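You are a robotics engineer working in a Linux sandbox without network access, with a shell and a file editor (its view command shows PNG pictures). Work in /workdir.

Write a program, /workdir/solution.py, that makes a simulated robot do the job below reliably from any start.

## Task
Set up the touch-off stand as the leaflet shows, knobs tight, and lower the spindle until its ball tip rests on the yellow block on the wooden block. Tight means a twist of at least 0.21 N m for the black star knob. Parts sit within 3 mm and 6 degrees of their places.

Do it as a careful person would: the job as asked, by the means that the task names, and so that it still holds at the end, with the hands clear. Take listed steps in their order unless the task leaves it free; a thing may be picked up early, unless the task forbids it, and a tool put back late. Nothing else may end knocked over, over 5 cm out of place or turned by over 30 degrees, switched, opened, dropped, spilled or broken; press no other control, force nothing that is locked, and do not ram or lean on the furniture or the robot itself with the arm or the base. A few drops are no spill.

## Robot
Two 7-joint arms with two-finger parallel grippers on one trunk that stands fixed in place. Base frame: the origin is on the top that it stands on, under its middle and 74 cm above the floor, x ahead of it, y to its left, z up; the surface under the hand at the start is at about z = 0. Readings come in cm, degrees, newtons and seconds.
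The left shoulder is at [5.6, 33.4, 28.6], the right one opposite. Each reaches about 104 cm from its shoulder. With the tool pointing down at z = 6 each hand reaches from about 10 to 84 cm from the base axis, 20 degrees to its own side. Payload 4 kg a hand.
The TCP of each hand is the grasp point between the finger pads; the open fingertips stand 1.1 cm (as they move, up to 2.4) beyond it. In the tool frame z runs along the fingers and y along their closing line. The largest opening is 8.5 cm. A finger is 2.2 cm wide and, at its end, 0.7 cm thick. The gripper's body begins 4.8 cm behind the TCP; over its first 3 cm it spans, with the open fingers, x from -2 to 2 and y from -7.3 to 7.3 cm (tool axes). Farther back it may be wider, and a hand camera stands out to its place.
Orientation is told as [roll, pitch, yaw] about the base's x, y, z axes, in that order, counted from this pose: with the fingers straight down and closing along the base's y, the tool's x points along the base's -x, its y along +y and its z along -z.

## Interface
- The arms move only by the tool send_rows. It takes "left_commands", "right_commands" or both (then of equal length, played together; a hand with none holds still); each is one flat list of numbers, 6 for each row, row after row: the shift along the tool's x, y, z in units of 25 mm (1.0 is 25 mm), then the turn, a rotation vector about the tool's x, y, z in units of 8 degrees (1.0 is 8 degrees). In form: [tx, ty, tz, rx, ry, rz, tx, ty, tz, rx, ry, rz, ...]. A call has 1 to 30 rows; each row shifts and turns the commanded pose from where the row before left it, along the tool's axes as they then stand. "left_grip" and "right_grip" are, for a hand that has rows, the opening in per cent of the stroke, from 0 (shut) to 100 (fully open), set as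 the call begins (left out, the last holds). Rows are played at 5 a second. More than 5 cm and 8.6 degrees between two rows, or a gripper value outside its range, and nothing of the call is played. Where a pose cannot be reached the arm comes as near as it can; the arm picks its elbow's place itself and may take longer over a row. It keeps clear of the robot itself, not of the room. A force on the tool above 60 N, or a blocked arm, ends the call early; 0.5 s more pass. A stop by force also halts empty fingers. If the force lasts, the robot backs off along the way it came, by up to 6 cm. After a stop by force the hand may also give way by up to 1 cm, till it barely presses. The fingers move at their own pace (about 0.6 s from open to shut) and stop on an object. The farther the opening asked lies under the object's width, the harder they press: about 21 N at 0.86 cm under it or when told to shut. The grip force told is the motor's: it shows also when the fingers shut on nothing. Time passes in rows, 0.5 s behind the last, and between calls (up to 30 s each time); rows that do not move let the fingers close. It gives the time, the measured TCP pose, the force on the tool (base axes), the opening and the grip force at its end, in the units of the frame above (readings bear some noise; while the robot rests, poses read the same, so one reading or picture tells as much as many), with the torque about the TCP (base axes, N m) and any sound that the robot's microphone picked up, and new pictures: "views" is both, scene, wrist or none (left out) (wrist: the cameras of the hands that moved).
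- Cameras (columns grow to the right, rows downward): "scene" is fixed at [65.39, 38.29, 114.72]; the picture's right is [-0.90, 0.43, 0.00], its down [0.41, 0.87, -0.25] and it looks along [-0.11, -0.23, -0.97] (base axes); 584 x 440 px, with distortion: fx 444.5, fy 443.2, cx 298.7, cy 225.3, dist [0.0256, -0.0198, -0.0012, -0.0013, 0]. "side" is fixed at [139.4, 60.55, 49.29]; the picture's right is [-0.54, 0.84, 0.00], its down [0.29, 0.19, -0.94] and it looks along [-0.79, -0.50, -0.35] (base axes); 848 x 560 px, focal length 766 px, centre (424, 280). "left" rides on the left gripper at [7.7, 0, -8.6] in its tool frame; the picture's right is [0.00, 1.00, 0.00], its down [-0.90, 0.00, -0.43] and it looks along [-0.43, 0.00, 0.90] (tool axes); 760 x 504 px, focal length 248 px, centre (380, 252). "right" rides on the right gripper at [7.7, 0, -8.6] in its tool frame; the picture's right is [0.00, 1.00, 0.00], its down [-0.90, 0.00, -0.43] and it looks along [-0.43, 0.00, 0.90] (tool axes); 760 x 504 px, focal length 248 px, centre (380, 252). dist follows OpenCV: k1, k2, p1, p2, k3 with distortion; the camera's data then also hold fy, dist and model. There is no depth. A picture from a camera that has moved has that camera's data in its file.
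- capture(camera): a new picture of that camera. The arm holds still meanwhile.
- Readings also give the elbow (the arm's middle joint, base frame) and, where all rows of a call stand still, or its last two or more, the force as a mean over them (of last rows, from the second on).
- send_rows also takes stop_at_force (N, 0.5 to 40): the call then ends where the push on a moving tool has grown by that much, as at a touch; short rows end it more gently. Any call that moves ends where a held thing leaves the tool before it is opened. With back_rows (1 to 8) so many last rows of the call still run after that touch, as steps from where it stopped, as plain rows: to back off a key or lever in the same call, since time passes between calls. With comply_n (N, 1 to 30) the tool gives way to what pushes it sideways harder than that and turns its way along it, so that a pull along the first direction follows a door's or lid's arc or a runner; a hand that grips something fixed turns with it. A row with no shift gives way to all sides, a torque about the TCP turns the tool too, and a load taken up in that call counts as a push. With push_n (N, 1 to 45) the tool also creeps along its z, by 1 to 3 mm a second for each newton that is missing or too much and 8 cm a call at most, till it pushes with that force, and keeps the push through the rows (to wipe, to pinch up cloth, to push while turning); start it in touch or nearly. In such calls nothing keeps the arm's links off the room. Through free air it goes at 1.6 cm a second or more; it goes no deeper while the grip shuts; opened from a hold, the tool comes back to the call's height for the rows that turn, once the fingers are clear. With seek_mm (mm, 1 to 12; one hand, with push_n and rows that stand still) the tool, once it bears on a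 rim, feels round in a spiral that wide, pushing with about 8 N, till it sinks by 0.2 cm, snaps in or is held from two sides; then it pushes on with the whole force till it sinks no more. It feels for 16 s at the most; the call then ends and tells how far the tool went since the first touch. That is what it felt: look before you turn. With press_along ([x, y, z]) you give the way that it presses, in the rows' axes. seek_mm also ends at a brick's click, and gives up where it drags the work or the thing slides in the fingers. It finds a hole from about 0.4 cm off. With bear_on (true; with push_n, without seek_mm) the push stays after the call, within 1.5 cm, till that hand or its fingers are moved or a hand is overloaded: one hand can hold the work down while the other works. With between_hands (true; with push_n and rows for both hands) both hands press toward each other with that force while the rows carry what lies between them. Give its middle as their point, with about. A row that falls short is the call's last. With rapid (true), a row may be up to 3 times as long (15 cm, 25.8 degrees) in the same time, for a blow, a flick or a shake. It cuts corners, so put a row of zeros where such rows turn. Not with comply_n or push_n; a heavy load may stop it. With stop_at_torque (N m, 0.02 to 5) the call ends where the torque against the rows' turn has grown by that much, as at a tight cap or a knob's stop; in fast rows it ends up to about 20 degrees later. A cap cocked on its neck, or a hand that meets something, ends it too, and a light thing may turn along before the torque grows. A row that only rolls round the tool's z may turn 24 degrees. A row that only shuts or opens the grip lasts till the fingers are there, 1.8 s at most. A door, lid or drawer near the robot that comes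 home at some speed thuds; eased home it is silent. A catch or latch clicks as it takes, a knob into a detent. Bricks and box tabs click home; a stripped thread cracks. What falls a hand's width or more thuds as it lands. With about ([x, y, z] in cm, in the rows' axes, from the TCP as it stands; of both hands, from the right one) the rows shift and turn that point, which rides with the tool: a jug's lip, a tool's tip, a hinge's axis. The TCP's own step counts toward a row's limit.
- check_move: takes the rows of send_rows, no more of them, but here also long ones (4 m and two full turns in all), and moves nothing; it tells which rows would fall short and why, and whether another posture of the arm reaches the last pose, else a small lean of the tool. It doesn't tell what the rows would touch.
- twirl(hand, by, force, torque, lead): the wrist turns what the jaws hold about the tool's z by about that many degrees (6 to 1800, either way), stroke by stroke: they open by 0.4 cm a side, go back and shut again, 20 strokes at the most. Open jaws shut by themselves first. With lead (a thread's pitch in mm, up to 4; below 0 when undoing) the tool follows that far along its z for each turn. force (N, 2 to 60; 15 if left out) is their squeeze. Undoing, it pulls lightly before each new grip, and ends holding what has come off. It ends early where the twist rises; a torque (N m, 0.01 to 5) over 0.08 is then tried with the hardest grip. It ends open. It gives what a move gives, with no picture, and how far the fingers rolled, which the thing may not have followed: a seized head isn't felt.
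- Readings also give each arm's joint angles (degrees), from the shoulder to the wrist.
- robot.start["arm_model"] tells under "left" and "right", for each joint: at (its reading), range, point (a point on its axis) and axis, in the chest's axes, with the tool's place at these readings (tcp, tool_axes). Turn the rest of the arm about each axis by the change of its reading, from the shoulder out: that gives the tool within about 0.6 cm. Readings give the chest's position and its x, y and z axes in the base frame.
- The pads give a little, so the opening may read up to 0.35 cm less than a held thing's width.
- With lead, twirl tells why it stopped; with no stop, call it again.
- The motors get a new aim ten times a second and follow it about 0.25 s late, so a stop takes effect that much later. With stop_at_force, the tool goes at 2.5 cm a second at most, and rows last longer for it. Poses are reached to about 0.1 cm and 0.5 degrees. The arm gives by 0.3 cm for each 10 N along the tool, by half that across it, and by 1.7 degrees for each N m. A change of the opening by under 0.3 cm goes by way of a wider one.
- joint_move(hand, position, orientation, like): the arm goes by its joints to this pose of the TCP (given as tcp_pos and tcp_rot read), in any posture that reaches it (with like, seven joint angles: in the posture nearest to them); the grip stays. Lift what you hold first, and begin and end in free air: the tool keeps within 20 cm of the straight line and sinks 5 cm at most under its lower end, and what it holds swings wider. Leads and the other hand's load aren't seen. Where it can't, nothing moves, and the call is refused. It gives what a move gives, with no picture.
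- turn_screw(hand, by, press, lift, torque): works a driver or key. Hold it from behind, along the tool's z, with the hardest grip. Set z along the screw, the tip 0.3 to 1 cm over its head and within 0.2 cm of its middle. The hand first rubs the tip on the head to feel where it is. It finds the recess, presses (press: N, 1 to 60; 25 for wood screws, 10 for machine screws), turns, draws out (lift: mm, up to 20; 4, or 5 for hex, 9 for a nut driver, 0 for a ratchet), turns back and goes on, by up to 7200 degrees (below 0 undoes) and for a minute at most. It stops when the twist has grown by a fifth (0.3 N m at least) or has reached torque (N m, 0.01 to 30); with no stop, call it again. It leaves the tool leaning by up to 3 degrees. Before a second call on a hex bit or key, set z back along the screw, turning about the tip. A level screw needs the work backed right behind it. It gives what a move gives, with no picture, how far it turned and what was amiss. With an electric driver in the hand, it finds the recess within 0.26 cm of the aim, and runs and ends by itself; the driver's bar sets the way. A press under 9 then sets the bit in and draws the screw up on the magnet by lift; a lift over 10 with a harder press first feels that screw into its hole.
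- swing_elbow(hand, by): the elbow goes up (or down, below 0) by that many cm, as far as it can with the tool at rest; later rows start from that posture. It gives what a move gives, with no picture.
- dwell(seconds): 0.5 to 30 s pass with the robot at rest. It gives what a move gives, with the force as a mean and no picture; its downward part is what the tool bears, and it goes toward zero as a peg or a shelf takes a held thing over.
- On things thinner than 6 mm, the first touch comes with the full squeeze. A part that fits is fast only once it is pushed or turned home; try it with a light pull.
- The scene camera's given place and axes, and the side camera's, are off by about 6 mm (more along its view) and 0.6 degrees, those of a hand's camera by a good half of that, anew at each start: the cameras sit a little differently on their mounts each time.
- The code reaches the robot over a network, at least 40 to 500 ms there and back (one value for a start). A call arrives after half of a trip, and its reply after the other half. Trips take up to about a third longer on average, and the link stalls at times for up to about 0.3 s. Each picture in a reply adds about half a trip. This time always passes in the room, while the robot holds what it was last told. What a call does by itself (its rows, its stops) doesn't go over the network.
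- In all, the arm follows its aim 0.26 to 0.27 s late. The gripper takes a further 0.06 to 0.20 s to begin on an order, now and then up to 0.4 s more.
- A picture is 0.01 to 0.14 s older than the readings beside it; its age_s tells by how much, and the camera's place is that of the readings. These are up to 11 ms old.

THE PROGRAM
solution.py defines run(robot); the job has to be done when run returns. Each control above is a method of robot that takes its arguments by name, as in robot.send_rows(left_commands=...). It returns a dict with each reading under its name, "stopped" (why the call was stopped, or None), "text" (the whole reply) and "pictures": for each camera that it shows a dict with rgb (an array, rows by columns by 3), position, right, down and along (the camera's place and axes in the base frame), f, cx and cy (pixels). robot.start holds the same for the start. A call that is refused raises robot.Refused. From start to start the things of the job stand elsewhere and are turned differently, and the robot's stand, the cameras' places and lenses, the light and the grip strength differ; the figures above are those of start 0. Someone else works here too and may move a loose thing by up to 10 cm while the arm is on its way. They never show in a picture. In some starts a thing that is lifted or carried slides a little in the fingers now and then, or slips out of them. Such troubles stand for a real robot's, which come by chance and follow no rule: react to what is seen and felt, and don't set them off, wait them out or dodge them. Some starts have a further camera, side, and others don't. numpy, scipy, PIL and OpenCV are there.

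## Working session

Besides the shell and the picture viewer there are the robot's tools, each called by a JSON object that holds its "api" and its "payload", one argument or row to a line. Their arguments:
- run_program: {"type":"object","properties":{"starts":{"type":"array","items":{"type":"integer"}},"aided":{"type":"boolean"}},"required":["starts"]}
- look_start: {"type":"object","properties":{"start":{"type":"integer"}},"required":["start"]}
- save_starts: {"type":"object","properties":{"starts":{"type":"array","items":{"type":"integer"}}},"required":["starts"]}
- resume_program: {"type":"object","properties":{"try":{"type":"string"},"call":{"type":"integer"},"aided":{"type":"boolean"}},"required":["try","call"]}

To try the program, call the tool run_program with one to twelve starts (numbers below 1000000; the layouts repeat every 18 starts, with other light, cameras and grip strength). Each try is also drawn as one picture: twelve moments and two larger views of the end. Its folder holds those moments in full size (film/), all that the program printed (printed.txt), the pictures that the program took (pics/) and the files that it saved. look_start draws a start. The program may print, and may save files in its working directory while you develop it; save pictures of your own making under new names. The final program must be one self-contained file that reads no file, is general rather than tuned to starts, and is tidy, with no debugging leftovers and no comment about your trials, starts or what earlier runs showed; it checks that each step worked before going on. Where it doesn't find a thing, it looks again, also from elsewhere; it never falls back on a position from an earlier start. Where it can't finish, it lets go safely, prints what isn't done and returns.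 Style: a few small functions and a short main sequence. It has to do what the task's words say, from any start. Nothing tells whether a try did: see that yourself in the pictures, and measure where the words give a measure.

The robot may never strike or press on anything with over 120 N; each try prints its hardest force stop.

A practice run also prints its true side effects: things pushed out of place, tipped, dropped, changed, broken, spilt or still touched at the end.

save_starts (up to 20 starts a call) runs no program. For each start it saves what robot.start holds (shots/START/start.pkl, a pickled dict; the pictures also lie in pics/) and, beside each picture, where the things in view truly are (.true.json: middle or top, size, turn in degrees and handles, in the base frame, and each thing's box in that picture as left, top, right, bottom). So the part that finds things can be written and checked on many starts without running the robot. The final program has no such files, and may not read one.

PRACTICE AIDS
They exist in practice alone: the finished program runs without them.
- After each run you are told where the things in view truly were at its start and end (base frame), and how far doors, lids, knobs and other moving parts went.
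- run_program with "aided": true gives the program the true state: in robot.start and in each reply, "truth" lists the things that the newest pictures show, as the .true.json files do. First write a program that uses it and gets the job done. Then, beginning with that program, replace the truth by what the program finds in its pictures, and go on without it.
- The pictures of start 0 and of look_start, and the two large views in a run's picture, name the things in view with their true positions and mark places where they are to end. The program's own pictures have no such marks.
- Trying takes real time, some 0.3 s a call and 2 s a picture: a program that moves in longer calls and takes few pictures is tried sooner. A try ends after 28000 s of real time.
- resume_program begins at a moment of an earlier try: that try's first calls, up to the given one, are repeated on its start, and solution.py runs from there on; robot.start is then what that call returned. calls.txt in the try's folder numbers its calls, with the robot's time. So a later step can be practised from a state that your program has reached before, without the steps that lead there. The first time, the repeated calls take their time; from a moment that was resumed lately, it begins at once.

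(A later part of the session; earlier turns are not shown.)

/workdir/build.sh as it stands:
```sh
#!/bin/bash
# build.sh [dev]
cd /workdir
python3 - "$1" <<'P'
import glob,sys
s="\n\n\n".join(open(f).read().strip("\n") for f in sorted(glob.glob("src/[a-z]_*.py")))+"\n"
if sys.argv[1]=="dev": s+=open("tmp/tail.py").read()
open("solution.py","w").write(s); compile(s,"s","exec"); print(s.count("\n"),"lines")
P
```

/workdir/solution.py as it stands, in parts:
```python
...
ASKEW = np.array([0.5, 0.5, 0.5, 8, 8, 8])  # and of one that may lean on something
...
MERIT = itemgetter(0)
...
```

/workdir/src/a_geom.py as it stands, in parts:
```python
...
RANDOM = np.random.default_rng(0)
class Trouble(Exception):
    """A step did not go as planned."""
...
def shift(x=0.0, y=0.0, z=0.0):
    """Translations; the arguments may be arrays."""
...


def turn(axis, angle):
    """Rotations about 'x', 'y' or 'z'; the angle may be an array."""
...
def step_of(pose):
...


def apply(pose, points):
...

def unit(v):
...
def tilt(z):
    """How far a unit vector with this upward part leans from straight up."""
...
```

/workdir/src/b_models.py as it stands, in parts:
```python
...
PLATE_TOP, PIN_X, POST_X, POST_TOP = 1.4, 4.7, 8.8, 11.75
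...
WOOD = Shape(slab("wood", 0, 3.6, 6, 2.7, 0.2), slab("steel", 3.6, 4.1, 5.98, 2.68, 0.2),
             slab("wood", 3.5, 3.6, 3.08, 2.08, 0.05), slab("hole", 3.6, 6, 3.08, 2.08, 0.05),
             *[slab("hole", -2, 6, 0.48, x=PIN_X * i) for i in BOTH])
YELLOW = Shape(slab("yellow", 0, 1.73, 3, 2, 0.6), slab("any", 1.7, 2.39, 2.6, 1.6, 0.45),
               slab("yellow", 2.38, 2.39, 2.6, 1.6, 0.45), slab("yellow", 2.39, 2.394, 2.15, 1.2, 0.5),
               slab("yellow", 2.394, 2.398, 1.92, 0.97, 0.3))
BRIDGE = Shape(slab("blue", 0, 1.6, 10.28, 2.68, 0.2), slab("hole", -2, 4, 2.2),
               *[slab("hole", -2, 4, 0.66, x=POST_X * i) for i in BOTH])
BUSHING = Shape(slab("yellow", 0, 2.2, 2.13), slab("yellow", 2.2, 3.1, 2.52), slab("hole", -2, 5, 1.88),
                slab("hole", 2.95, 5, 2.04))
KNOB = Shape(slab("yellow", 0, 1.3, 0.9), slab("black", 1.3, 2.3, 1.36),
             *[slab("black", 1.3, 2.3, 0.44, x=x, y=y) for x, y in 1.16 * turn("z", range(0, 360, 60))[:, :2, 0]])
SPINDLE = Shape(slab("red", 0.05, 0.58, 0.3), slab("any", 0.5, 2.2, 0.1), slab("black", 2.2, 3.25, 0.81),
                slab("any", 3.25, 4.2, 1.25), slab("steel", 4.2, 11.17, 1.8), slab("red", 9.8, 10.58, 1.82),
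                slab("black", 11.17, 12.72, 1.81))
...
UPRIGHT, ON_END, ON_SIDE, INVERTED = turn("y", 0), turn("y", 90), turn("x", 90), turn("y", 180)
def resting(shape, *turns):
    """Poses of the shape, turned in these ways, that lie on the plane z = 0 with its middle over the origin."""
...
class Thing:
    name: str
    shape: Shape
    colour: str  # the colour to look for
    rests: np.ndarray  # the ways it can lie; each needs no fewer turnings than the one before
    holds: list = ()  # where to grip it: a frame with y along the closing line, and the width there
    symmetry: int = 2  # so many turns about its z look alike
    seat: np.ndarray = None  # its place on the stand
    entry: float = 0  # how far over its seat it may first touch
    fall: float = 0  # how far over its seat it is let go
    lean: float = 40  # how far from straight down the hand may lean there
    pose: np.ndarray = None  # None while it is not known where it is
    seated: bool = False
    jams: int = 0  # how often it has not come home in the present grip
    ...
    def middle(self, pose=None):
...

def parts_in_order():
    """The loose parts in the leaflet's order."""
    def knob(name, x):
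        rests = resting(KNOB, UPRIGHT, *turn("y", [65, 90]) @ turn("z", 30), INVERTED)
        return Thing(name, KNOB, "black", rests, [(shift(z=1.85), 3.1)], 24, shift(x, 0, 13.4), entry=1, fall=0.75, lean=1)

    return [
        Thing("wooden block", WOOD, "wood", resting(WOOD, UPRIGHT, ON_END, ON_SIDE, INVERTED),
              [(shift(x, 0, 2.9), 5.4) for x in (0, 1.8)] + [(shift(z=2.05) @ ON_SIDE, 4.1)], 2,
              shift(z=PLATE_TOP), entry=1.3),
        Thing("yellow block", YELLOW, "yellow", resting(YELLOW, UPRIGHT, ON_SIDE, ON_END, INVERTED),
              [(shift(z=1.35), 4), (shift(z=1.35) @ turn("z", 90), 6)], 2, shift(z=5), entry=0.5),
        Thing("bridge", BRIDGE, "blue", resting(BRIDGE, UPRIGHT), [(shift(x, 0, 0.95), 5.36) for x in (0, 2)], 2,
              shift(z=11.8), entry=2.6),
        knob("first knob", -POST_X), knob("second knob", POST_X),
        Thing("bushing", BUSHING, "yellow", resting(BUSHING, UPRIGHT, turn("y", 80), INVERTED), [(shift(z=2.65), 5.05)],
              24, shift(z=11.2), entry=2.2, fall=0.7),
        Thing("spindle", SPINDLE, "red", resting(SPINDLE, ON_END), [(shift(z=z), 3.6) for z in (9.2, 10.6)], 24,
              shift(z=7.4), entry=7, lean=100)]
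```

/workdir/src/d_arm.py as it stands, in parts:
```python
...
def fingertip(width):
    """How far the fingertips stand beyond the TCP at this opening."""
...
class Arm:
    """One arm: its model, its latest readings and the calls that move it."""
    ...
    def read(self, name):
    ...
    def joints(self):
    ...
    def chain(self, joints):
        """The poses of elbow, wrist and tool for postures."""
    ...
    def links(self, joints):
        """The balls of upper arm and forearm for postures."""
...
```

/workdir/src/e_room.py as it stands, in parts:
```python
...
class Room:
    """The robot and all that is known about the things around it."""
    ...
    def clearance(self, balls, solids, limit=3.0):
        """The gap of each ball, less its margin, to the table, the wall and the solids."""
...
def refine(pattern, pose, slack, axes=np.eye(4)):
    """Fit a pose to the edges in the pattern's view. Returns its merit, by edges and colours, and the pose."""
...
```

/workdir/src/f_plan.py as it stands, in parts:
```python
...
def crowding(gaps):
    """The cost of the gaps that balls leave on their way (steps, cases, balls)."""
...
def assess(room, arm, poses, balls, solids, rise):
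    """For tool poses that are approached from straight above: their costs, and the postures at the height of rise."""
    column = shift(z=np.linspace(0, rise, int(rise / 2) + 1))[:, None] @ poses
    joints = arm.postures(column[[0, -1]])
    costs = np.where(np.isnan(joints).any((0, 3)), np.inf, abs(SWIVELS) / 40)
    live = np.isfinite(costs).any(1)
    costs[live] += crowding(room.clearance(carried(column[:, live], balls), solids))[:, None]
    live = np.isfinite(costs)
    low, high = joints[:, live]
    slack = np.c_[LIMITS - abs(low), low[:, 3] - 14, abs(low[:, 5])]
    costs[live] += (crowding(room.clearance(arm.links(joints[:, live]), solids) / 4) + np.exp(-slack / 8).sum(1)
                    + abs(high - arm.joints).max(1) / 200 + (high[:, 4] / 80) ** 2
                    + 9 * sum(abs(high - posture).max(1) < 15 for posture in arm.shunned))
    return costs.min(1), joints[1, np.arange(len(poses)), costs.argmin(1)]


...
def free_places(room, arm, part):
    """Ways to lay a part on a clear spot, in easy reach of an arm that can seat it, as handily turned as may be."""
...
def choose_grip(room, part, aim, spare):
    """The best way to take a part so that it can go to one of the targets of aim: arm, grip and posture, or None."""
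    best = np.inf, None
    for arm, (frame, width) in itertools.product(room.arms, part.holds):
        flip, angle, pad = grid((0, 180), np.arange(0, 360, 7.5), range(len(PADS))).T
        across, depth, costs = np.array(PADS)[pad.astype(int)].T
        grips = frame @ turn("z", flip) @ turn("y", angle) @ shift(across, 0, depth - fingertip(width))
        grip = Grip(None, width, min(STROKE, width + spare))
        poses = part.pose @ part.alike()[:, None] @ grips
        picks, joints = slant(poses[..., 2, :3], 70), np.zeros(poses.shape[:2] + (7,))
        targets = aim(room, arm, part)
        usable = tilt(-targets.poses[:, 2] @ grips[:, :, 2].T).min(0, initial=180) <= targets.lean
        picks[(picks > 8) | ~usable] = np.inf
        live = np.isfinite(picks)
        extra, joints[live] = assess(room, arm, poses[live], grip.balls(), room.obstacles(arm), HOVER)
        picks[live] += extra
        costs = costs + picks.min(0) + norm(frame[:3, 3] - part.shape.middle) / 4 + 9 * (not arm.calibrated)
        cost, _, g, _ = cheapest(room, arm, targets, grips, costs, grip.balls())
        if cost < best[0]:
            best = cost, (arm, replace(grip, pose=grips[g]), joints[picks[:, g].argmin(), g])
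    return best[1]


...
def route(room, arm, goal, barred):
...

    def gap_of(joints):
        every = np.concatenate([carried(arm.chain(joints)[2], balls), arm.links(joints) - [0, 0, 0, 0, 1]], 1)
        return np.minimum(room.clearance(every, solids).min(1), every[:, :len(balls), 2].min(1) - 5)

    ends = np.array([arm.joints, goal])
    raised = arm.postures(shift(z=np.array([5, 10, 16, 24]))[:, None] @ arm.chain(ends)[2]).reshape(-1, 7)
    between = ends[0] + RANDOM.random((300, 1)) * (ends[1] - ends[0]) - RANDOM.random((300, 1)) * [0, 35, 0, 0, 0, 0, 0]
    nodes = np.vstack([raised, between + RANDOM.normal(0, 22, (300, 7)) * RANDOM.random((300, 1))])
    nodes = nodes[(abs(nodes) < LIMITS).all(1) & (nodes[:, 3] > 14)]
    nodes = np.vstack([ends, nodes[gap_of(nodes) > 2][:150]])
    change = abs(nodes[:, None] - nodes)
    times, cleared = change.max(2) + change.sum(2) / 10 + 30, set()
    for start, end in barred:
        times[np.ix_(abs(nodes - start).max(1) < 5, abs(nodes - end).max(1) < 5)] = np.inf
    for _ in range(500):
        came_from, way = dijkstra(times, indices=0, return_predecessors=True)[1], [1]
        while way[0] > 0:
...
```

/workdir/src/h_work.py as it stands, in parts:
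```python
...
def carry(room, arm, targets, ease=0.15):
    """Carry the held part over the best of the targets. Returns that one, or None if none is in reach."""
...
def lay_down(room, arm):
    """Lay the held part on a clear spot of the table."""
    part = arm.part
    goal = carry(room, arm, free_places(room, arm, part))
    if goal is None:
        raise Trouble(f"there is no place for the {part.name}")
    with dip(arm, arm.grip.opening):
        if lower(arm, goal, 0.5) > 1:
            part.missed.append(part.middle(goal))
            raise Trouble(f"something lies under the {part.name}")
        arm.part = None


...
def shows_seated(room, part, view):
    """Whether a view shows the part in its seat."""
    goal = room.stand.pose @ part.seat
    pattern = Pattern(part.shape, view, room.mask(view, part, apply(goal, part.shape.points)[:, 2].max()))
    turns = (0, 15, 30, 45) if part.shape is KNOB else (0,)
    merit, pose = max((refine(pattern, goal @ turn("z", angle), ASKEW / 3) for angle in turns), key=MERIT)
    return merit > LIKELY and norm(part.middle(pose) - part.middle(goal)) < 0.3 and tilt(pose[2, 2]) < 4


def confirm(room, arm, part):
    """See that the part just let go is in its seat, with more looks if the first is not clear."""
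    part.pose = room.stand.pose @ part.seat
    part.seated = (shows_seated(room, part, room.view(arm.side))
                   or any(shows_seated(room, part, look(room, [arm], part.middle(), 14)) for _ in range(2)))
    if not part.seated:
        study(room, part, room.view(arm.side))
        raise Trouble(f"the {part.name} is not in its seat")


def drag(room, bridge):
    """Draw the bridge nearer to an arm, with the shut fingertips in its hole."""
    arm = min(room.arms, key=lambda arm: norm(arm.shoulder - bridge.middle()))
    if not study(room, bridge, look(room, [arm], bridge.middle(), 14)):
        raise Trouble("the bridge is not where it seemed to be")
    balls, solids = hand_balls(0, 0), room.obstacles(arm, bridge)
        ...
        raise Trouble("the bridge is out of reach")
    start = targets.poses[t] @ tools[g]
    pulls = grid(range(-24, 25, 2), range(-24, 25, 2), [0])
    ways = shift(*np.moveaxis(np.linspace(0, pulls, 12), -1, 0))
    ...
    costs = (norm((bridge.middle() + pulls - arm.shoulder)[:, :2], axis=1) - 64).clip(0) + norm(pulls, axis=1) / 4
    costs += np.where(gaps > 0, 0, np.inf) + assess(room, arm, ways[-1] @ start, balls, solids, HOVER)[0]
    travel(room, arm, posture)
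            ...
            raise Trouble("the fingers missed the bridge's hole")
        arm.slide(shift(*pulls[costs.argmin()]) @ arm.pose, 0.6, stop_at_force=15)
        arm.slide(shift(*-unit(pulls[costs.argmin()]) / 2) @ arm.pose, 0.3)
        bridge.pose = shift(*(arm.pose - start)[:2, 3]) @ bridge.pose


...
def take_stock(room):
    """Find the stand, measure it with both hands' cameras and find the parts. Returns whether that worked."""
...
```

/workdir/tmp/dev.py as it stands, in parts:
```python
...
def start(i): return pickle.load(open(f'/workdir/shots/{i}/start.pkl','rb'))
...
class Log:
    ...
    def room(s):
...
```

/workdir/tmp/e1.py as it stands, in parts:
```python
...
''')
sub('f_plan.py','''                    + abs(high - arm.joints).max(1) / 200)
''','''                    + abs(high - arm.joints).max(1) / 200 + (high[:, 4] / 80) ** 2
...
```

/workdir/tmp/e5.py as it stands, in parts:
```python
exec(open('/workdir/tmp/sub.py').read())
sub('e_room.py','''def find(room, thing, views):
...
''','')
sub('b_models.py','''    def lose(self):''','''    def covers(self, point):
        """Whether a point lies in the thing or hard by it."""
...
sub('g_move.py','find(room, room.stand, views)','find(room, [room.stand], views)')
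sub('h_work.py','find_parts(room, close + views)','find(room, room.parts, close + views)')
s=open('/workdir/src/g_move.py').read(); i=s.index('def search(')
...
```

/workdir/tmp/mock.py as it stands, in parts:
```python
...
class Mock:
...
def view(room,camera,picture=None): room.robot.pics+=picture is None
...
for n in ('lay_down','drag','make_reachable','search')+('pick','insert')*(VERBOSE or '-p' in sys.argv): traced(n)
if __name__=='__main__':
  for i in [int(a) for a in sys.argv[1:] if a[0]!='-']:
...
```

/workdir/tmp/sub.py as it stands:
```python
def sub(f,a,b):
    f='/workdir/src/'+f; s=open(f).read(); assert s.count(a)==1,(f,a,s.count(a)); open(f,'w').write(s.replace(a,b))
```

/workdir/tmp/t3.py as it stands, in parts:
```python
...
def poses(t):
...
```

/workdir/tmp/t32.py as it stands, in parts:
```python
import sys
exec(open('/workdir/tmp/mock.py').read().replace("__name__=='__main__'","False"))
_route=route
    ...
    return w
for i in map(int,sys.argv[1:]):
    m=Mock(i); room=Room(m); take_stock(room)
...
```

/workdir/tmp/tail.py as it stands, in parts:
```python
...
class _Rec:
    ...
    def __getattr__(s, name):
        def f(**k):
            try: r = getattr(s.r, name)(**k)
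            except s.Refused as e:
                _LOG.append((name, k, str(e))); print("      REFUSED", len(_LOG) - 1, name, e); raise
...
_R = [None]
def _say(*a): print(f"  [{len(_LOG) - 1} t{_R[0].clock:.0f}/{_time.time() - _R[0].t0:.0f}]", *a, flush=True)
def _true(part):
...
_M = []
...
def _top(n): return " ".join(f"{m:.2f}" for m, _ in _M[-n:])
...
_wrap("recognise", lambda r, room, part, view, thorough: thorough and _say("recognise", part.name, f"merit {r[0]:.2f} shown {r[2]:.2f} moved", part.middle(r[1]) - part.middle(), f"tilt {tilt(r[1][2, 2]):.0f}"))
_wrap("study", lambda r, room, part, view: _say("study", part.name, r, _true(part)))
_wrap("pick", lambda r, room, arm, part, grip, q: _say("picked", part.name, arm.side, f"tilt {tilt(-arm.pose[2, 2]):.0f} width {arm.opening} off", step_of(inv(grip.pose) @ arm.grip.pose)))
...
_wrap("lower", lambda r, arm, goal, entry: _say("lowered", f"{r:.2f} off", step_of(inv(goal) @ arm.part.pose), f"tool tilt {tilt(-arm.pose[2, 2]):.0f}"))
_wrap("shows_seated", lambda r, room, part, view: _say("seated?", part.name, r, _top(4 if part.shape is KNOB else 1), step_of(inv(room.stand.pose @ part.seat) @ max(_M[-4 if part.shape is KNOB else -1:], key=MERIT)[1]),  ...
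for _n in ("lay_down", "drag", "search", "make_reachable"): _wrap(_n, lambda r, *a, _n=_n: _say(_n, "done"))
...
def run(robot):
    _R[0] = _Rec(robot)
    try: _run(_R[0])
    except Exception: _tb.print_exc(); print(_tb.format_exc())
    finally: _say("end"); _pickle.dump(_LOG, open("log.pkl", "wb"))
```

View /workdir/tmp/a.png

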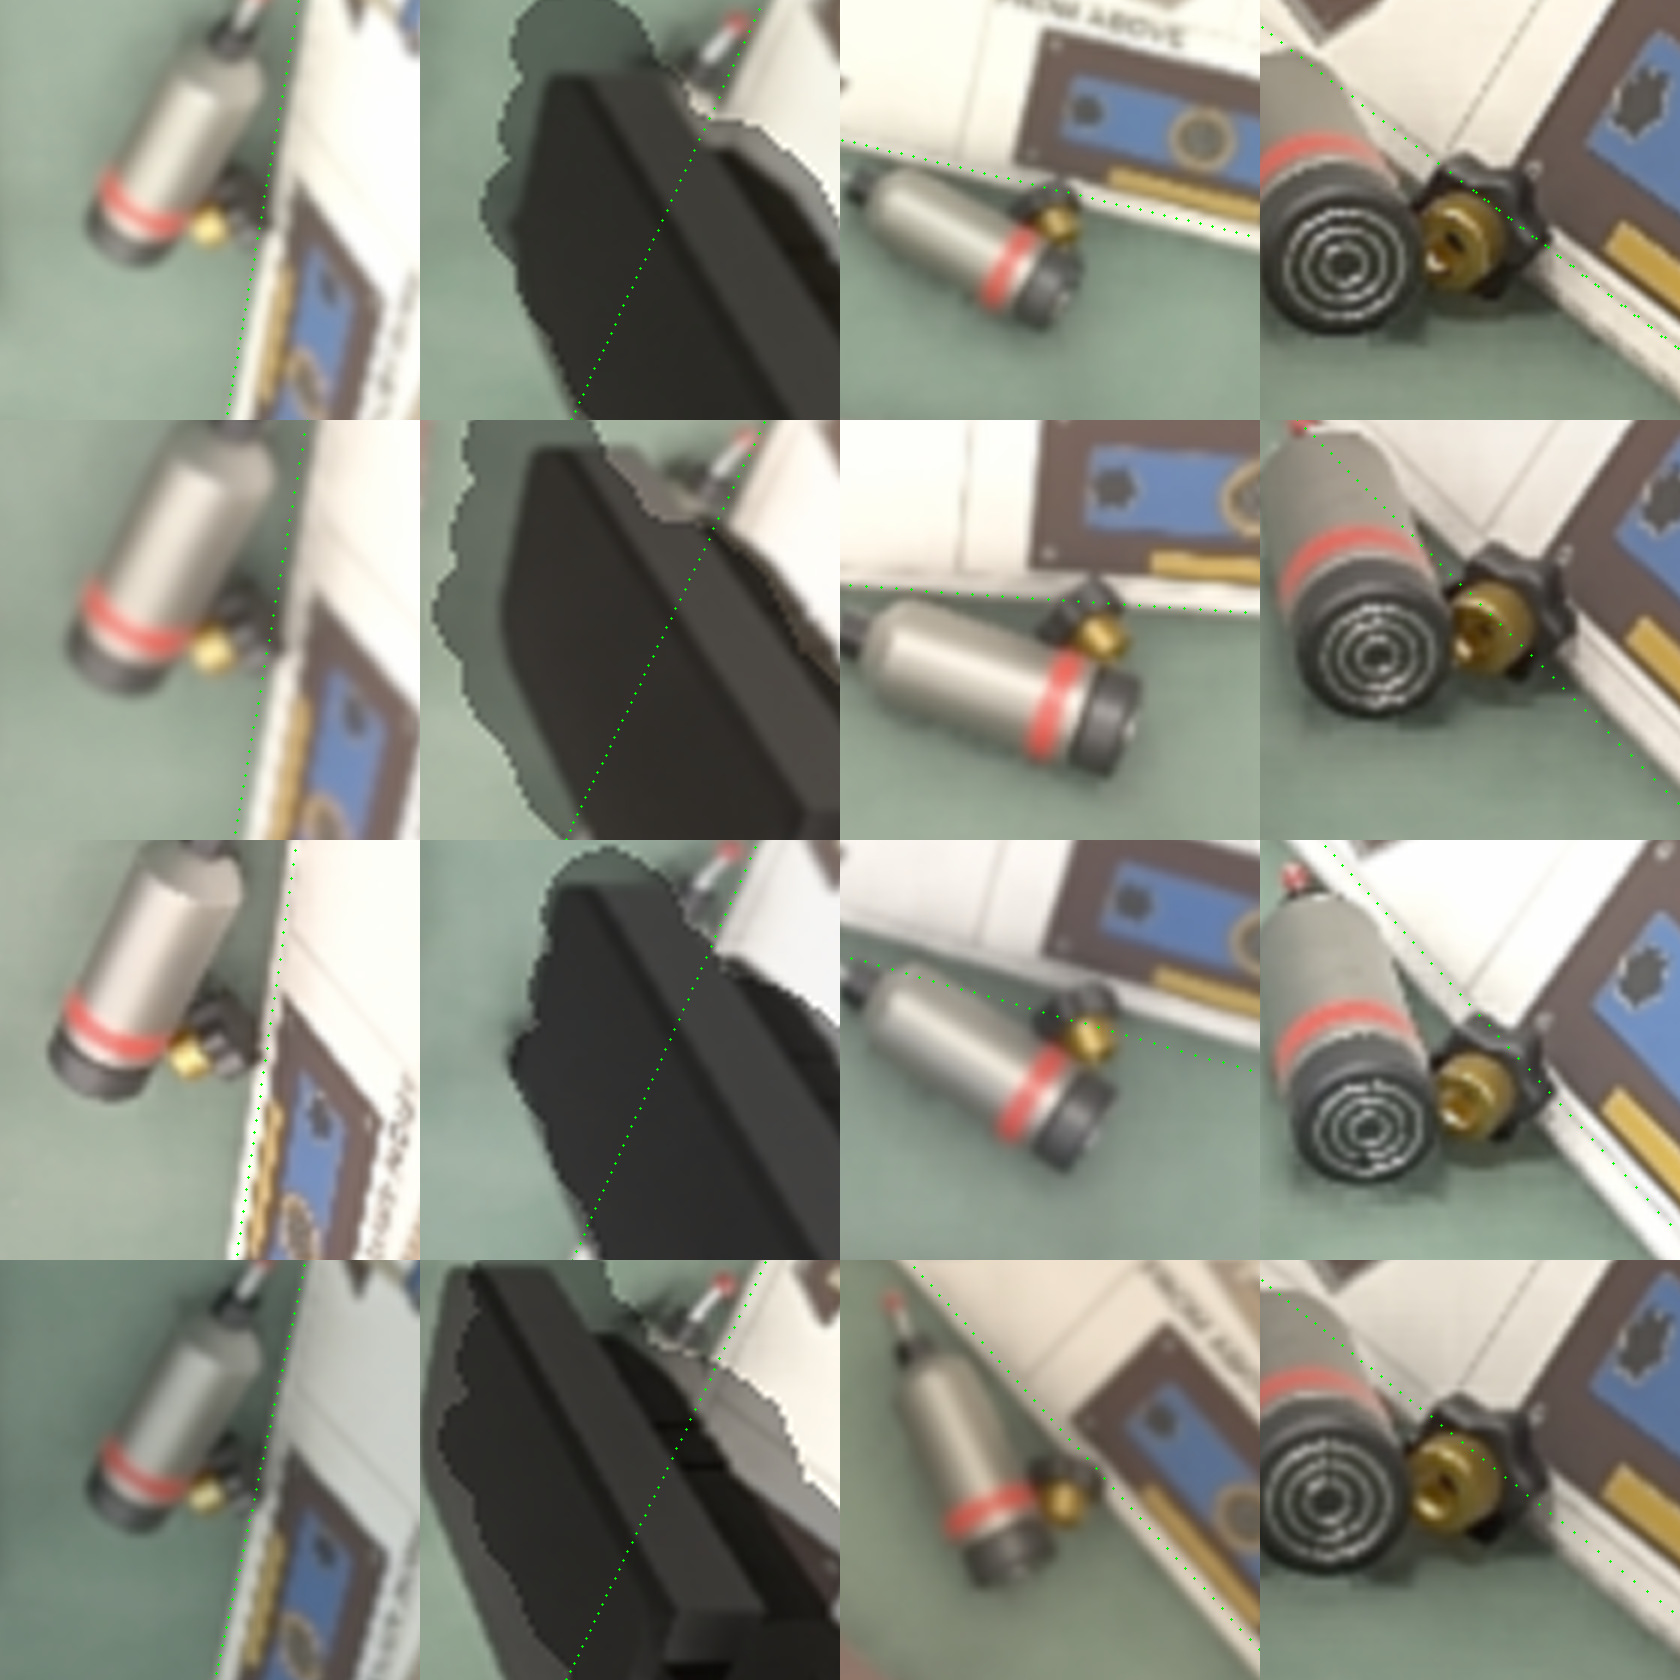

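```bash
cd /workdir; export OMP_NUM_THREADS=1 OPENBLAS_NUM_THREADS=1; cat > tmp/e6.py <<'E'
exec(open('/workdir/tmp/sub.py').read())
sub('b_models.py','''# where to grip it: a frame with y along the closing line, and the width there''','''# where to grip it: a frame with y along the closing line, the width there, and a cost''')
s=open('/workdir/src/b_models.py').read(); i=s.index('def parts_in_order')
s=s[:i]+'''def parts_in_order():
    """The loose parts in the leaflet's order."""
    def knob(name, x):
        return Thing(name, KNOB, "black", resting(KNOB, UPRIGHT, *turn("y", [65, 90]) @ turn("z", 30), INVERTED),
                     [(shift(z=1.85), 3.1, 0), (shift(z=1.8) @ turn("x", 35), 3.1, 20)], 24,
                     shift(x, 0, 13.4), entry=1, fall=0.75, lean=1)

    return [
        Thing("wooden block", WOOD, "wood", resting(WOOD, UPRIGHT, ON_END, ON_SIDE, INVERTED),
              [(shift(z=2.9), 5.4, 0), (shift(1.8, 0, 2.9), 5.4, 0.3), (shift(z=2.05) @ ON_SIDE, 4.1, 4)], 2,
              shift(z=PLATE_TOP), entry=1.3),
        Thing("yellow block", YELLOW, "yellow", resting(YELLOW, UPRIGHT, ON_SIDE, ON_END, INVERTED),
              [(shift(z=1.35), 4, 0), (shift(z=1.35) @ turn("z", 90), 6, 0)], 2, shift(z=5), entry=0.5),
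        Thing("bridge", BRIDGE, "blue", resting(BRIDGE, UPRIGHT),
              [(shift(z=0.95), 5.36, 0), (shift(2, 0, 0.95), 5.36, 0.6)], 2, shift(z=11.8), entry=2.6),
        knob("first knob", -POST_X), knob("second knob", POST_X),
        Thing("bushing", BUSHING, "yellow", resting(BUSHING, UPRIGHT, turn("y", 80), INVERTED),
              [(shift(z=2.65), 5.05, 0)], 24, shift(z=11.2), entry=2.2, fall=0.7),
        Thing("spindle", SPINDLE, "red", resting(SPINDLE, ON_END),
              [(shift(z=9.2), 3.6, 0), (shift(z=10.6), 3.6, 0.4), (shift(z=6.4), 3.6, 4)], 24,
              shift(z=7.4), entry=7, lean=100)]
'''
open('/workdir/src/b_models.py','w').write(s)
sub('f_plan.py','''    for arm, (frame, width) in itertools.product(room.arms, part.holds):
''','''    for (frame, width, base), arm in itertools.product(part.holds, room.arms):
        if base >= best[0]:
            break
''')
sub('f_plan.py','''norm(frame[:3, 3] - part.shape.middle) / 4 + 9''','''base + 9''')
sub('f_plan.py','''    costs[live] += (crowding(room.clearance(arm.links(joints[:, live]), solids) / 4) + np.exp(-slack / 8).sum(1)
                    + abs(high - arm.joints).max(1) / 200 + (high[:, 4] / 80) ** 2
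                    + 9 * sum(abs(high - posture).max(1) < 15 for posture in arm.shunned))
''','''    gaps, behind = room.clearance(arm.links(joints[:, live]), solids), (12 - arm.chain(high)[1][:, 0, 3]).clip(0)
    costs[live] += (10 * crowding(gaps) + np.exp(-slack / 8).sum(1) + abs(high - arm.joints).max(1) / 200 + behind / 3
                    + (high[:, 4] / 80) ** 2 + 9 * sum(abs(high - bad)[:, :6].max(1) < 20 for bad in arm.shunned))
''')
sub('f_plan.py','''    nodes = np.vstack([raised, between + RANDOM.normal(0, 22, (300, 7)) * RANDOM.random((300, 1))])
''','''    nodes = np.vstack([raised, *ends + RANDOM.normal(0, 9, (30, 2, 7)),
                       between + RANDOM.normal(0, 22, (300, 7)) * RANDOM.random((300, 1))])
''')
E
python3 tmp/e6.py
python3 - <<'E'
s=open('/workdir/tmp/mock.py').read()
s=s.replace("if __name__=='__main__':","""_ch=cheapest; _cg=choose_grip; _C=[]
def cheapest(*a): r=_ch(*a); _C.append(r[0]); return r
def choose_grip(room,part,aim,spare):
    _C.clear(); t0=time.process_time(); r=_cg(room,part,aim,spare)
    if '-c' in sys.argv: print('       grip',part.name,aim.__name__,spare,np.array(_C),'%.0fs'%(time.process_time()-t0))
    return r
if __name__=='__main__':""")
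open('/workdir/tmp/mock.py','w').write(s)
E
(timeout 300 python3 -u tmp/mock.py -p -c 8 > tmp/o1.txt 2>&1 &) ; time timeout 200 python3 -u tmp/t32.py -p -c 12 17 2>&1 | tail -5; sed -i 's/for i in map(int,sys.argv\[1:\]):/for i in [int(a) for a in sys.argv[1:] if a[0]!="-"]:/' tmp/t32.py;  timeout 200 python3 -u tmp/t32.py -p -c 12 17; while pgrep -f mock.py >/dev/null; do sleep 2; done; cat tmp/o1.txt
```

```text
Traceback (most recent call last):
  File "/workdir/tmp/t32.py", line 14, in <module>
    for i in map(int,sys.argv[1:]):
             ~~~^^^^^^^^^^^^^^^^^^
ValueError: invalid literal for int() with base 10: '-p'
12 [13.31 15.59  1.8 ] [-0.92  0.39  0.  ] [ 55.54 -17.92  13.47]
       grip spindle seat 1.8 [13.19 12.18 14.87 10.96   inf   inf] 5s
    pick spindle right tilt 0 t=43
    insert tilt 90 [ 59  41   0 133  29 -85  -3]
17 [-0.1  12.89  1.8 ] [-0.09  1.    0.  ] [ 41.65 -19.57  13.47]
       grip spindle seat 1.8 [20.14 17.56 21.42 12.84   inf   inf] 3s
    pick spindle right tilt 15 t=39
    insert tilt 90 [ 8 62 23 71 58 97 52]
start 8
       grip wooden block seat 1.8 [ inf 1.64  inf 2.1 ] 1s
    pick wooden block right tilt 8 t=42
    insert tilt 8 [25 37  0 71 -3 66 26]
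       grip yellow block seat 1.8 [1.81 3.43 2.41 4.17] 1s
    pick yellow block left tilt 0 t=85
    insert tilt 0 [-38  63   0  18   0  98 -38]
       grip bridge seat 1.8 [1.61 1.82 2.07 2.41] 1s
    pick bridge left tilt 8 t=127
    insert tilt 7 [-41  54   0  37   5  84 -41]
       grip first knob seat 1.8 [inf inf inf inf] 0s
       grip first knob seat 0.9 [inf inf inf inf] 0s
       grip first knob free_places 1.8 [inf inf inf inf] 7s
       grip first knob free_places 0.9 [ inf  inf  inf 43.9] 7s
    pick first knob right tilt 37 t=164
    lay_down
       grip first knob seat 1.8 [inf inf inf inf] 0s
       grip first knob seat 0.9 [inf inf inf inf] 0s
       grip first knob free_places 1.8 [4.35 3.57] 4s
    pick first knob right tilt 28 t=206
    lay_down
       grip first knob seat 1.8 [ inf 1.34] 0s
    pick first knob right tilt 0 t=245
    insert tilt 0 [ 27  30   0  77   0  73 -18]
       grip second knob seat 1.8 [inf inf inf inf] 0s
       grip second knob seat 0.9 [inf inf inf inf] 0s
       grip second knob free_places 1.8 [4.03 4.33] 4s
    pick second knob left tilt 30 t=455
    lay_down
       grip second knob seat 1.8 [ inf 1.26] 0s
    pick second knob right tilt 0 t=493
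    insert tilt 0 [ 20  59   0  20   0 101 -55]
       grip bushing seat 1.8 [inf 4.6] 0s
    pick bushing right tilt 38 t=709
    insert tilt 37 [ 39  28   0  97 -48  42  87]
       grip spindle seat 1.8 [9.18 8.23 8.14 9.14  inf  inf] 3s
    pick spindle left tilt 7 t=746
    insert tilt 83 [-32  37   0 121  14 -61  -5]
The stand is set up and the spindle rests on the block.
  clock 807 hops 44 pics 33 cpu 34
real	0m1.001s
user	0m0.848s
sys	0m0.096s
```

```bash
cd /workdir; export OMP_NUM_THREADS=1 OPENBLAS_NUM_THREADS=1; cat > tmp/e7.py <<'E'
exec(open('/workdir/tmp/sub.py').read())
sub('h_work.py','''    """Lay the held part on a clear spot of the table."""
    part = arm.part
    goal = carry(room, arm, free_places(room, arm, part))
    if goal is None:
        raise Trouble(f"there is no place for the {part.name}")
''','''    """Lay the held part on a clear spot of the table or, with none in reach, put it down where the hand is."""
    part = arm.part
    for ease in (0.15, 0.7):
        if (goal := carry(room, arm, free_places(room, arm, part), ease)) is not None:
            break
    else:
        goal = shift(z=-apply(part.pose, part.shape.points)[:, 2].min()) @ part.pose
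''')
sub('h_work.py','''    turns = (0, 15, 30, 45) if part.shape is KNOB else (0,)
    merit, pose = max((refine(pattern, goal @ turn("z", angle), ASKEW / 3) for angle in turns), key=MERIT)
''','''    merit, pose = refine(pattern, goal, ASKEW / 3)
''')
sub('h_work.py','''    """See that the part just let go is in its seat, with more looks if the first is not clear."""
    part.pose = room.stand.pose @ part.seat
    part.seated = (shows_seated(room, part, room.view(arm.side))
''','''    """See that the part just let go is in its seat, with more looks if need be. A knob has shown it by coming tight."""
    part.pose = room.stand.pose @ part.seat
    part.seated = (part.shape is KNOB or shows_seated(room, part, room.view(arm.side))
''')
E
python3 tmp/e7.py
python3 - <<'E'
s=open('/workdir/tmp/tail.py').read()
s=s.replace("        def f(**k):\n","        def f(**k):\n            if len(_LOG) > 520 or s.clock > 1700: raise RuntimeError('development cap')\n")
s=s.replace('''_top(4 if part.shape is KNOB else 1), step_of(inv(room.stand.pose @ part.seat) @ max(_M[-4 if part.shape is KNOB else -1:], key=MERIT)[1])''','''_top(1), step_of(inv(room.stand.pose @ part.seat) @ _M[-1][1])''')
s=s.replace('''_say("study", part.name, r, _true(part)))''','''_say("study", part.name, r, _true(part), "leaflet", room.leaflet.pose[:2, 3], room.leaflet.pose[1, 0].round(3)))''')
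s=s.replace('''_say("end");''','''_say("end", _time.strftime("%H:%M:%S"));''').replace('''    _R[0] = _Rec(robot)\n''','''    _R[0] = _Rec(robot); _say("begin", _time.strftime("%H:%M:%S"), list(robot.start["pictures"]))\n''')
open('/workdir/tmp/tail.py','w').write(s)
E
(timeout 500 python3 -u tmp/mock.py 0 1 2 3 4 5 6 7 > tmp/o1.txt 2>&1 &) ; timeout 500 python3 -u tmp/mock.py 9 10 11 12 13 14 15 16 17 > tmp/o2.txt 2>&1; while pgrep -f mock.py >/dev/null; do sleep 2; done; cat tmp/o1.txt tmp/o2.txt; ./build.sh dev
```

```text
start 0
    lay_down
The stand is set up and the spindle rests on the block.
  clock 717 hops 33 pics 27 cpu 17
start 1
    lay_down
    make_reachable
    drag
     -> [69.81 19.71  0.8 ]
the bridge is not where it seemed to be
The stand is set up and the spindle rests on the block.
  clock 737 hops 35 pics 29 cpu 24
start 2
The stand is set up and the spindle rests on the block.
  clock 680 hops 31 pics 25 cpu 16
start 3
    lay_down
The stand is set up and the spindle rests on the block.
  clock 711 hops 34 pics 27 cpu 17
start 4
    lay_down
The stand is set up and the spindle rests on the block.
  clock 747 hops 39 pics 27 cpu 15
start 5
    lay_down
    lay_down
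The stand is set up and the spindle rests on the block.
  clock 734 hops 36 pics 29 cpu 26
start 6
The stand is set up and the spindle rests on the block.
  clock 680 hops 31 pics 25 cpu 16
start 7
    lay_down
The stand is set up and the spindle rests on the block.
  clock 709 hops 30 pics 27 cpu 19
start 9
The stand is set up and the spindle rests on the block.
  clock 687 hops 31 pics 25 cpu 17
start 10
    make_reachable
    drag
     -> [70.34 18.46  0.8 ]
the bridge is not where it seemed to be
    make_reachable
no grip suits the bridge as it lies
    make_reachable
no grip suits the bridge as it lies
    make_reachable
no grip suits the bridge as it lies
    make_reachable
no grip suits the bridge as it lies
    make_reachable
no grip suits the bridge as it lies
    make_reachable
no grip suits the bridge as it lies
    make_reachable
no grip suits the bridge as it lies
    make_reachable
no grip suits the bridge as it lies
    make_reachable
no grip suits the bridge as it lies
    make_reachable
no grip suits the bridge as it lies
    make_reachable
no grip suits the bridge as it lies
    make_reachable
no grip suits the bridge as it lies
    make_reachable
no grip suits the bridge as it lies
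    make_reachable
no grip suits the bridge as it lies
    make_reachable
no grip suits the bridge as it lies
    make_reachable
no grip suits the bridge as it lies
    make_reachable
no grip suits the bridge as it lies
    make_reachable
no grip suits the bridge as it lies
    make_reachable
no grip suits the bridge as it lies
    make_reachable
no grip suits the bridge as it lies
    make_reachable
no grip suits the bridge as it lies
    make_reachable
no grip suits the bridge as it lies
Not in place: bridge, first knob, second knob, bushing, spindle
  clock 236 hops 40 pics 36 cpu 27
start 11
The stand is set up and the spindle rests on the block.
  clock 695 hops 28 pics 25 cpu 15
start 12
    lay_down
The stand is set up and the spindle rests on the block.
  clock 719 hops 33 pics 27 cpu 20
start 13
The stand is set up and the spindle rests on the block.
  clock 688 hops 35 pics 25 cpu 18
start 14
    lay_down
The stand is set up and the spindle rests on the block.
  clock 719 hops 37 pics 27 cpu 21
start 15
The stand is set up and the spindle rests on the block.
  clock 681 hops 31 pics 25 cpu 19
start 16
    lay_down
    lay_down
The stand is set up and the spindle rests on the block.
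  clock 754 hops 37 pics 29 cpu 19
start 17
The stand is set up and the spindle rests on the block.
  clock 674 hops 32 pics 25 cpu 14
1375 lines
```

```bash
cd /workdir; export OMP_NUM_THREADS=1 OPENBLAS_NUM_THREADS=1; cat > tmp/t34.py <<'E'
import sys
exec(open('/workdir/tmp/mock.py').read().replace("__name__=='__main__'","False"))
_sl=Arm.slide
def slide(s,goal,*a,**k):
    r=_sl(s,goal,*a,**k); print('     slide',(s.pose@shift(z=fingertip(0)))[:3,3],'tilt',tilt(-s.pose[2,2]).round(),s.pose[:3,1],s.joints.round(),s.robot.world.parts[2].middle()); return r
Arm.slide=slide
for i in [int(a) for a in sys.argv[1:] if a[0]!="-"]:
    m=Mock(i); room=Room(m); take_stock(room)
    for p,t in list(zip(room.parts,m.world.parts))[:2]: p.seated=True; p.pose=t.pose=room.stand.pose@p.seat
    b=room.parts[2]; print(i,b.middle(),b.pose[:3,0],[(p.name,p.middle().round()) for p in room.parts[3:]]); drag(room,b); print(b.middle(),m.world.parts[2].middle())
E
python3 tmp/t34.py 1 10; python3 - <<'E'
import cv2,numpy as np
ims=[cv2.imread(f'/workdir/shots/{i}/pics/000_scene.png') for i in (1,10)]
cv2.imwrite('/workdir/tmp/a.png',cv2.resize(np.hstack(ims),None,fx=1.3,fy=1.3,interpolation=cv2.INTER_CUBIC))
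E
```

```text
1 [85.5  0.1  0.8] [-0.21 -0.98  0.  ] [('first knob', array([17.,  4.,  1.])), ('second knob', array([24., 23.,  1.])), ('bushing', array([ 21., -11.,   2.])), ('spindle', array([49.,  7.,  3.]))]
    drag
     slide [85.98 -0.03  8.97] tilt 30.0 [-0.26 -0.97  0.  ] [-24.  69.   0.  33.   6.  49. -12.] [85.5  0.1  0.8]
     slide [85.98 -0.03  2.98] tilt 30.0 [-0.26 -0.97  0.  ] [-24.  72.   0.  35.   7.  43. -13.] [85.5  0.1  0.8]
     slide [85.98 -0.03  0.98] tilt 30.0 [-0.26 -0.97  0.  ] [-24.  74.   0.  36.   7.  41. -13.] [85.5  0.1  0.8]
     slide [69.98 19.97  0.98] tilt 30.0 [-0.26 -0.97  0.  ] [-10.  49.   0.  98. -39.   4.  43.] [70.61 19.19  0.8 ]
     slide [70.3  19.58  0.98] tilt 30.0 [-0.26 -0.97  0.  ] [-11.  49.   0.  98. -33.   4.  36.] [70.61 19.19  0.8 ]
     slide [70.3  19.58  8.98] tilt 30.0 [-0.26 -0.97  0.  ] [-11.  40.   0.  96.  -9.  14.  12.] [70.61 19.19  8.8 ]
     -> [69.81 19.71  0.8 ]
[69.81 19.71  0.8 ] [70.61 19.19  8.8 ]
10 [91.9  6.7  0.8] [0.37 0.93 0.  ] [('first knob', array([10.,  8.,  1.])), ('second knob', array([27.,  2.,  1.])), ('bushing', array([18., 12.,  2.])), ('spindle', array([38., 22.,  2.]))]
    drag
     slide [91.9   6.7   9.06] tilt 35.0 [-0.26 -0.97  0.  ] [-18.  71.   0.  30.   2.  44.  -4.] [91.9  6.7  0.8]
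     slide [91.9   6.7   3.06] tilt 35.0 [-0.26 -0.97  0.  ] [-18.  75.   0.  32.   2.  38.  -4.] [91.9  6.7  0.8]
     slide [91.9   6.7   1.06] tilt 35.0 [-0.26 -0.97  0.  ] [-18.  76.   0.  32.   2.  36.  -4.] [91.9  6.7  0.8]
     slide [69.9  18.7   1.06] tilt 35.0 [-0.26 -0.97  0.  ] [  5.  52. -26. 103. -60. -17.  73.] [70.78 18.22  0.8 ]
     slide [70.34 18.46  1.06] tilt 35.0 [-0.26 -0.97  0.  ] [  5.  52. -26. 102. -62. -16.  75.] [70.78 18.22  0.8 ]
     slide [70.34 18.46  9.06] tilt 35.0 [-0.26 -0.97  0.  ] [ 22.  55. -59. 101. -86. -38. 110.] [70.78 18.22  8.8 ]
     -> [70.34 18.46  0.8 ]
[70.34 18.46  0.8 ] [70.78 18.22  8.8 ]
```

View /workdir/tmp/a.png

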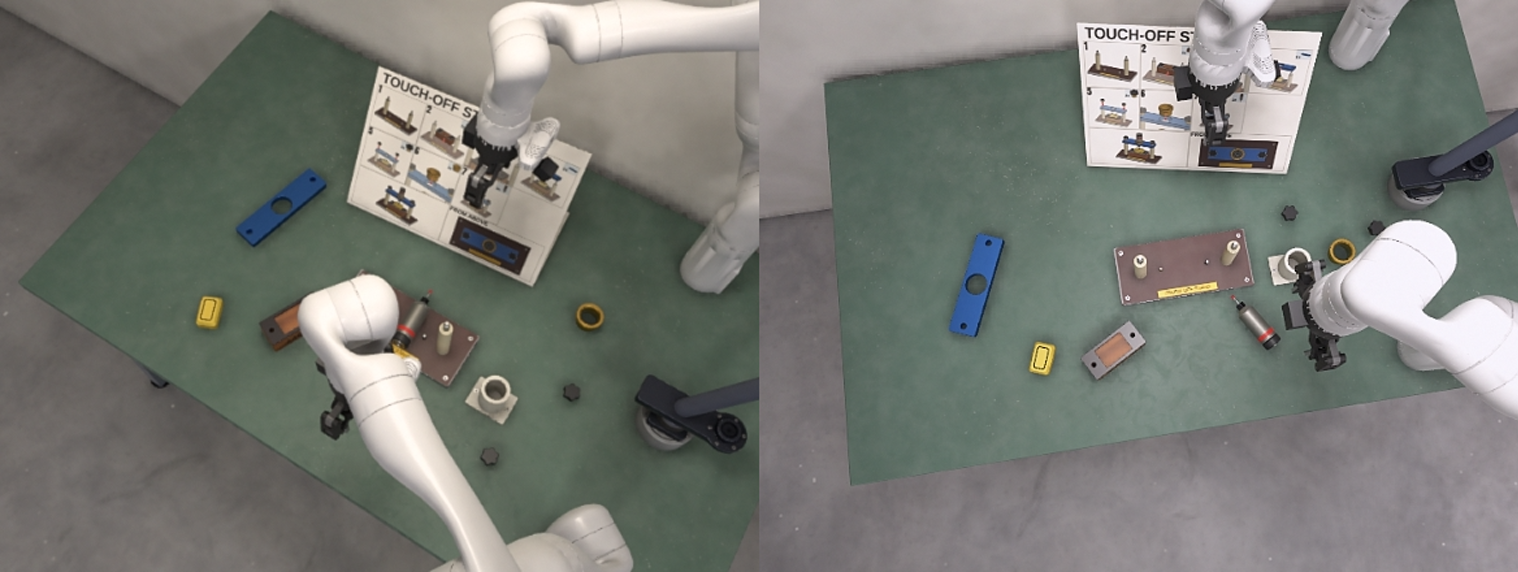

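```bash
cd /workdir; export OMP_NUM_THREADS=1 OPENBLAS_NUM_THREADS=1; cat > tmp/e8.py <<'E'
exec(open('/workdir/tmp/sub.py').read())
sub('h_work.py','''    start = targets.poses[t] @ tools[g]
''','''    start, upright = targets.poses[t] @ tools[[g, len(tools) // 2]]
''')
sub('h_work.py','''ways[-1] @ start, balls''','''ways[-1] @ upright, balls''')
sub('h_work.py','''        arm.slide(shift(*pulls[costs.argmin()]) @ arm.pose, 0.6, stop_at_force=15)
        arm.slide(shift(*-unit(pulls[costs.argmin()]) / 2) @ arm.pose, 0.3)
        bridge.pose = shift(*(arm.pose - start)[:2, 3]) @ bridge.pose
''','''        arm.slide(ways[-1, costs.argmin()] @ upright, 0.6, stop_at_force=15)
        arm.slide(shift(*-unit(pulls[costs.argmin()])) @ arm.pose, 0.3)
        bridge.pose = shift(*(arm.pose - upright)[:2, 3]) @ bridge.pose
''')
E
python3 tmp/e8.py; sed -i 's/            else:\n                for p in s.world.parts/XX/; s/^            else:$/            elif s.w_before>0:/; s/            s.w\[h\]=k\[h+._grip.\]\*.085/            s.w_before=s.w[h]; s.w[h]=k[h+"_grip"]*.085/' tmp/mock.py; python3 tmp/t34.py 1 10; python3 tmp/mock.py -p 10; ./build.sh dev
```

```text
1 [85.5  0.1  0.8] [-0.21 -0.98  0.  ] [('first knob', array([17.,  4.,  1.])), ('second knob', array([24., 23.,  1.])), ('bushing', array([ 21., -11.,   2.])), ('spindle', array([49.,  7.,  3.]))]
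    drag
     slide [85.98 -0.03  8.97] tilt 30.0 [-0.26 -0.97  0.  ] [-24.  69.   0.  33.   6.  49. -12.] [85.5  0.1  0.8]
     slide [85.98 -0.03  2.98] tilt 30.0 [-0.26 -0.97  0.  ] [-24.  72.   0.  35.   7.  43. -13.] [85.5  0.1  0.8]
     slide [85.98 -0.03  0.98] tilt 30.0 [-0.26 -0.97  0.  ] [-24.  74.   0.  36.   7.  41. -13.] [85.5  0.1  0.8]
     slide [67.5 10.1  0.4] tilt 0.0 [-0.26 -0.97  0.  ] [-20.  63.   0.  53.   0.  64.  -5.] [68.38  9.62  0.8 ]
     slide [68.37  9.61  0.4 ] tilt 0.0 [-0.26 -0.97  0.  ] [-21.  64.   0.  50.   0.  66.  -6.] [68.38  9.62  0.8 ]
     slide [68.37  9.61  8.65] tilt 0.0 [-0.26 -0.97  0.  ] [-21.  59.   0.  45.   0.  75.  -6.] [68.38  9.62  0.8 ]
     -> [68.37  9.61  0.8 ]
[68.37  9.61  0.8 ] [68.38  9.62  0.8 ]
10 [91.9  6.7  0.8] [0.37 0.93 0.  ] [('first knob', array([10.,  8.,  1.])), ('second knob', array([27.,  2.,  1.])), ('bushing', array([18., 12.,  2.])), ('spindle', array([38., 22.,  2.]))]
    drag
     slide [91.9   6.7   9.06] tilt 35.0 [-0.26 -0.97  0.  ] [-18.  71.   0.  30.   2.  44.  -4.] [91.9  6.7  0.8]
     slide [91.9   6.7   3.06] tilt 35.0 [-0.26 -0.97  0.  ] [-18.  75.   0.  32.   2.  38.  -4.] [91.9  6.7  0.8]
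     slide [91.9   6.7   1.06] tilt 35.0 [-0.26 -0.97  0.  ] [-18.  76.   0.  32.   2.  36.  -4.] [91.9  6.7  0.8]
     slide [67.9 24.7  0.4] tilt 0.0 [-0.26 -0.97  0.  ] [-8. 58.  0. 64. -0. 58.  7.] [68.7 24.1  0.8]
     slide [68.7 24.1  0.4] tilt 0.0 [-0.26 -0.97  0.  ] [-8. 60.  0. 61. -0. 59.  7.] [68.7 24.1  0.8]
     slide [68.7  24.1   8.62] tilt 0.0 [-0.26 -0.97  0.  ] [-8. 54.  0. 57. -0. 69.  7.] [68.7 24.1  0.8]
     -> [68.7 24.1  0.8]
[68.7 24.1  0.8] [68.7 24.1  0.8]
start 10
    pick wooden block left tilt 8 t=43
    insert tilt 7 [-30  25   0  91   4  58 -33]
    pick yellow block left tilt 8 t=84
    insert tilt 7 [-24  28   0  88  -8  61  70]
    make_reachable
    drag
     -> [68.7 24.1  0.8]
    pick bridge left tilt 0 t=156
    insert tilt 0 [-28  30   0  83   0  68 -28]
    pick first knob left tilt 0 t=194
    insert tilt 0 [-24  39   0  59   0  81  66]
    pick second knob left tilt 0 t=405
    insert tilt 0 [-34  19   0  95   0  67  26]
    pick bushing right tilt 0 t=615
    insert tilt 0 [44 46  0 51  0 83 44]
    pick spindle right tilt 15 t=654
    insert tilt 75 [15 56  0 66 69 95 56]
The stand is set up and the spindle rests on the block.
  clock 701 hops 30 pics 26 cpu 16
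1375 lines
```

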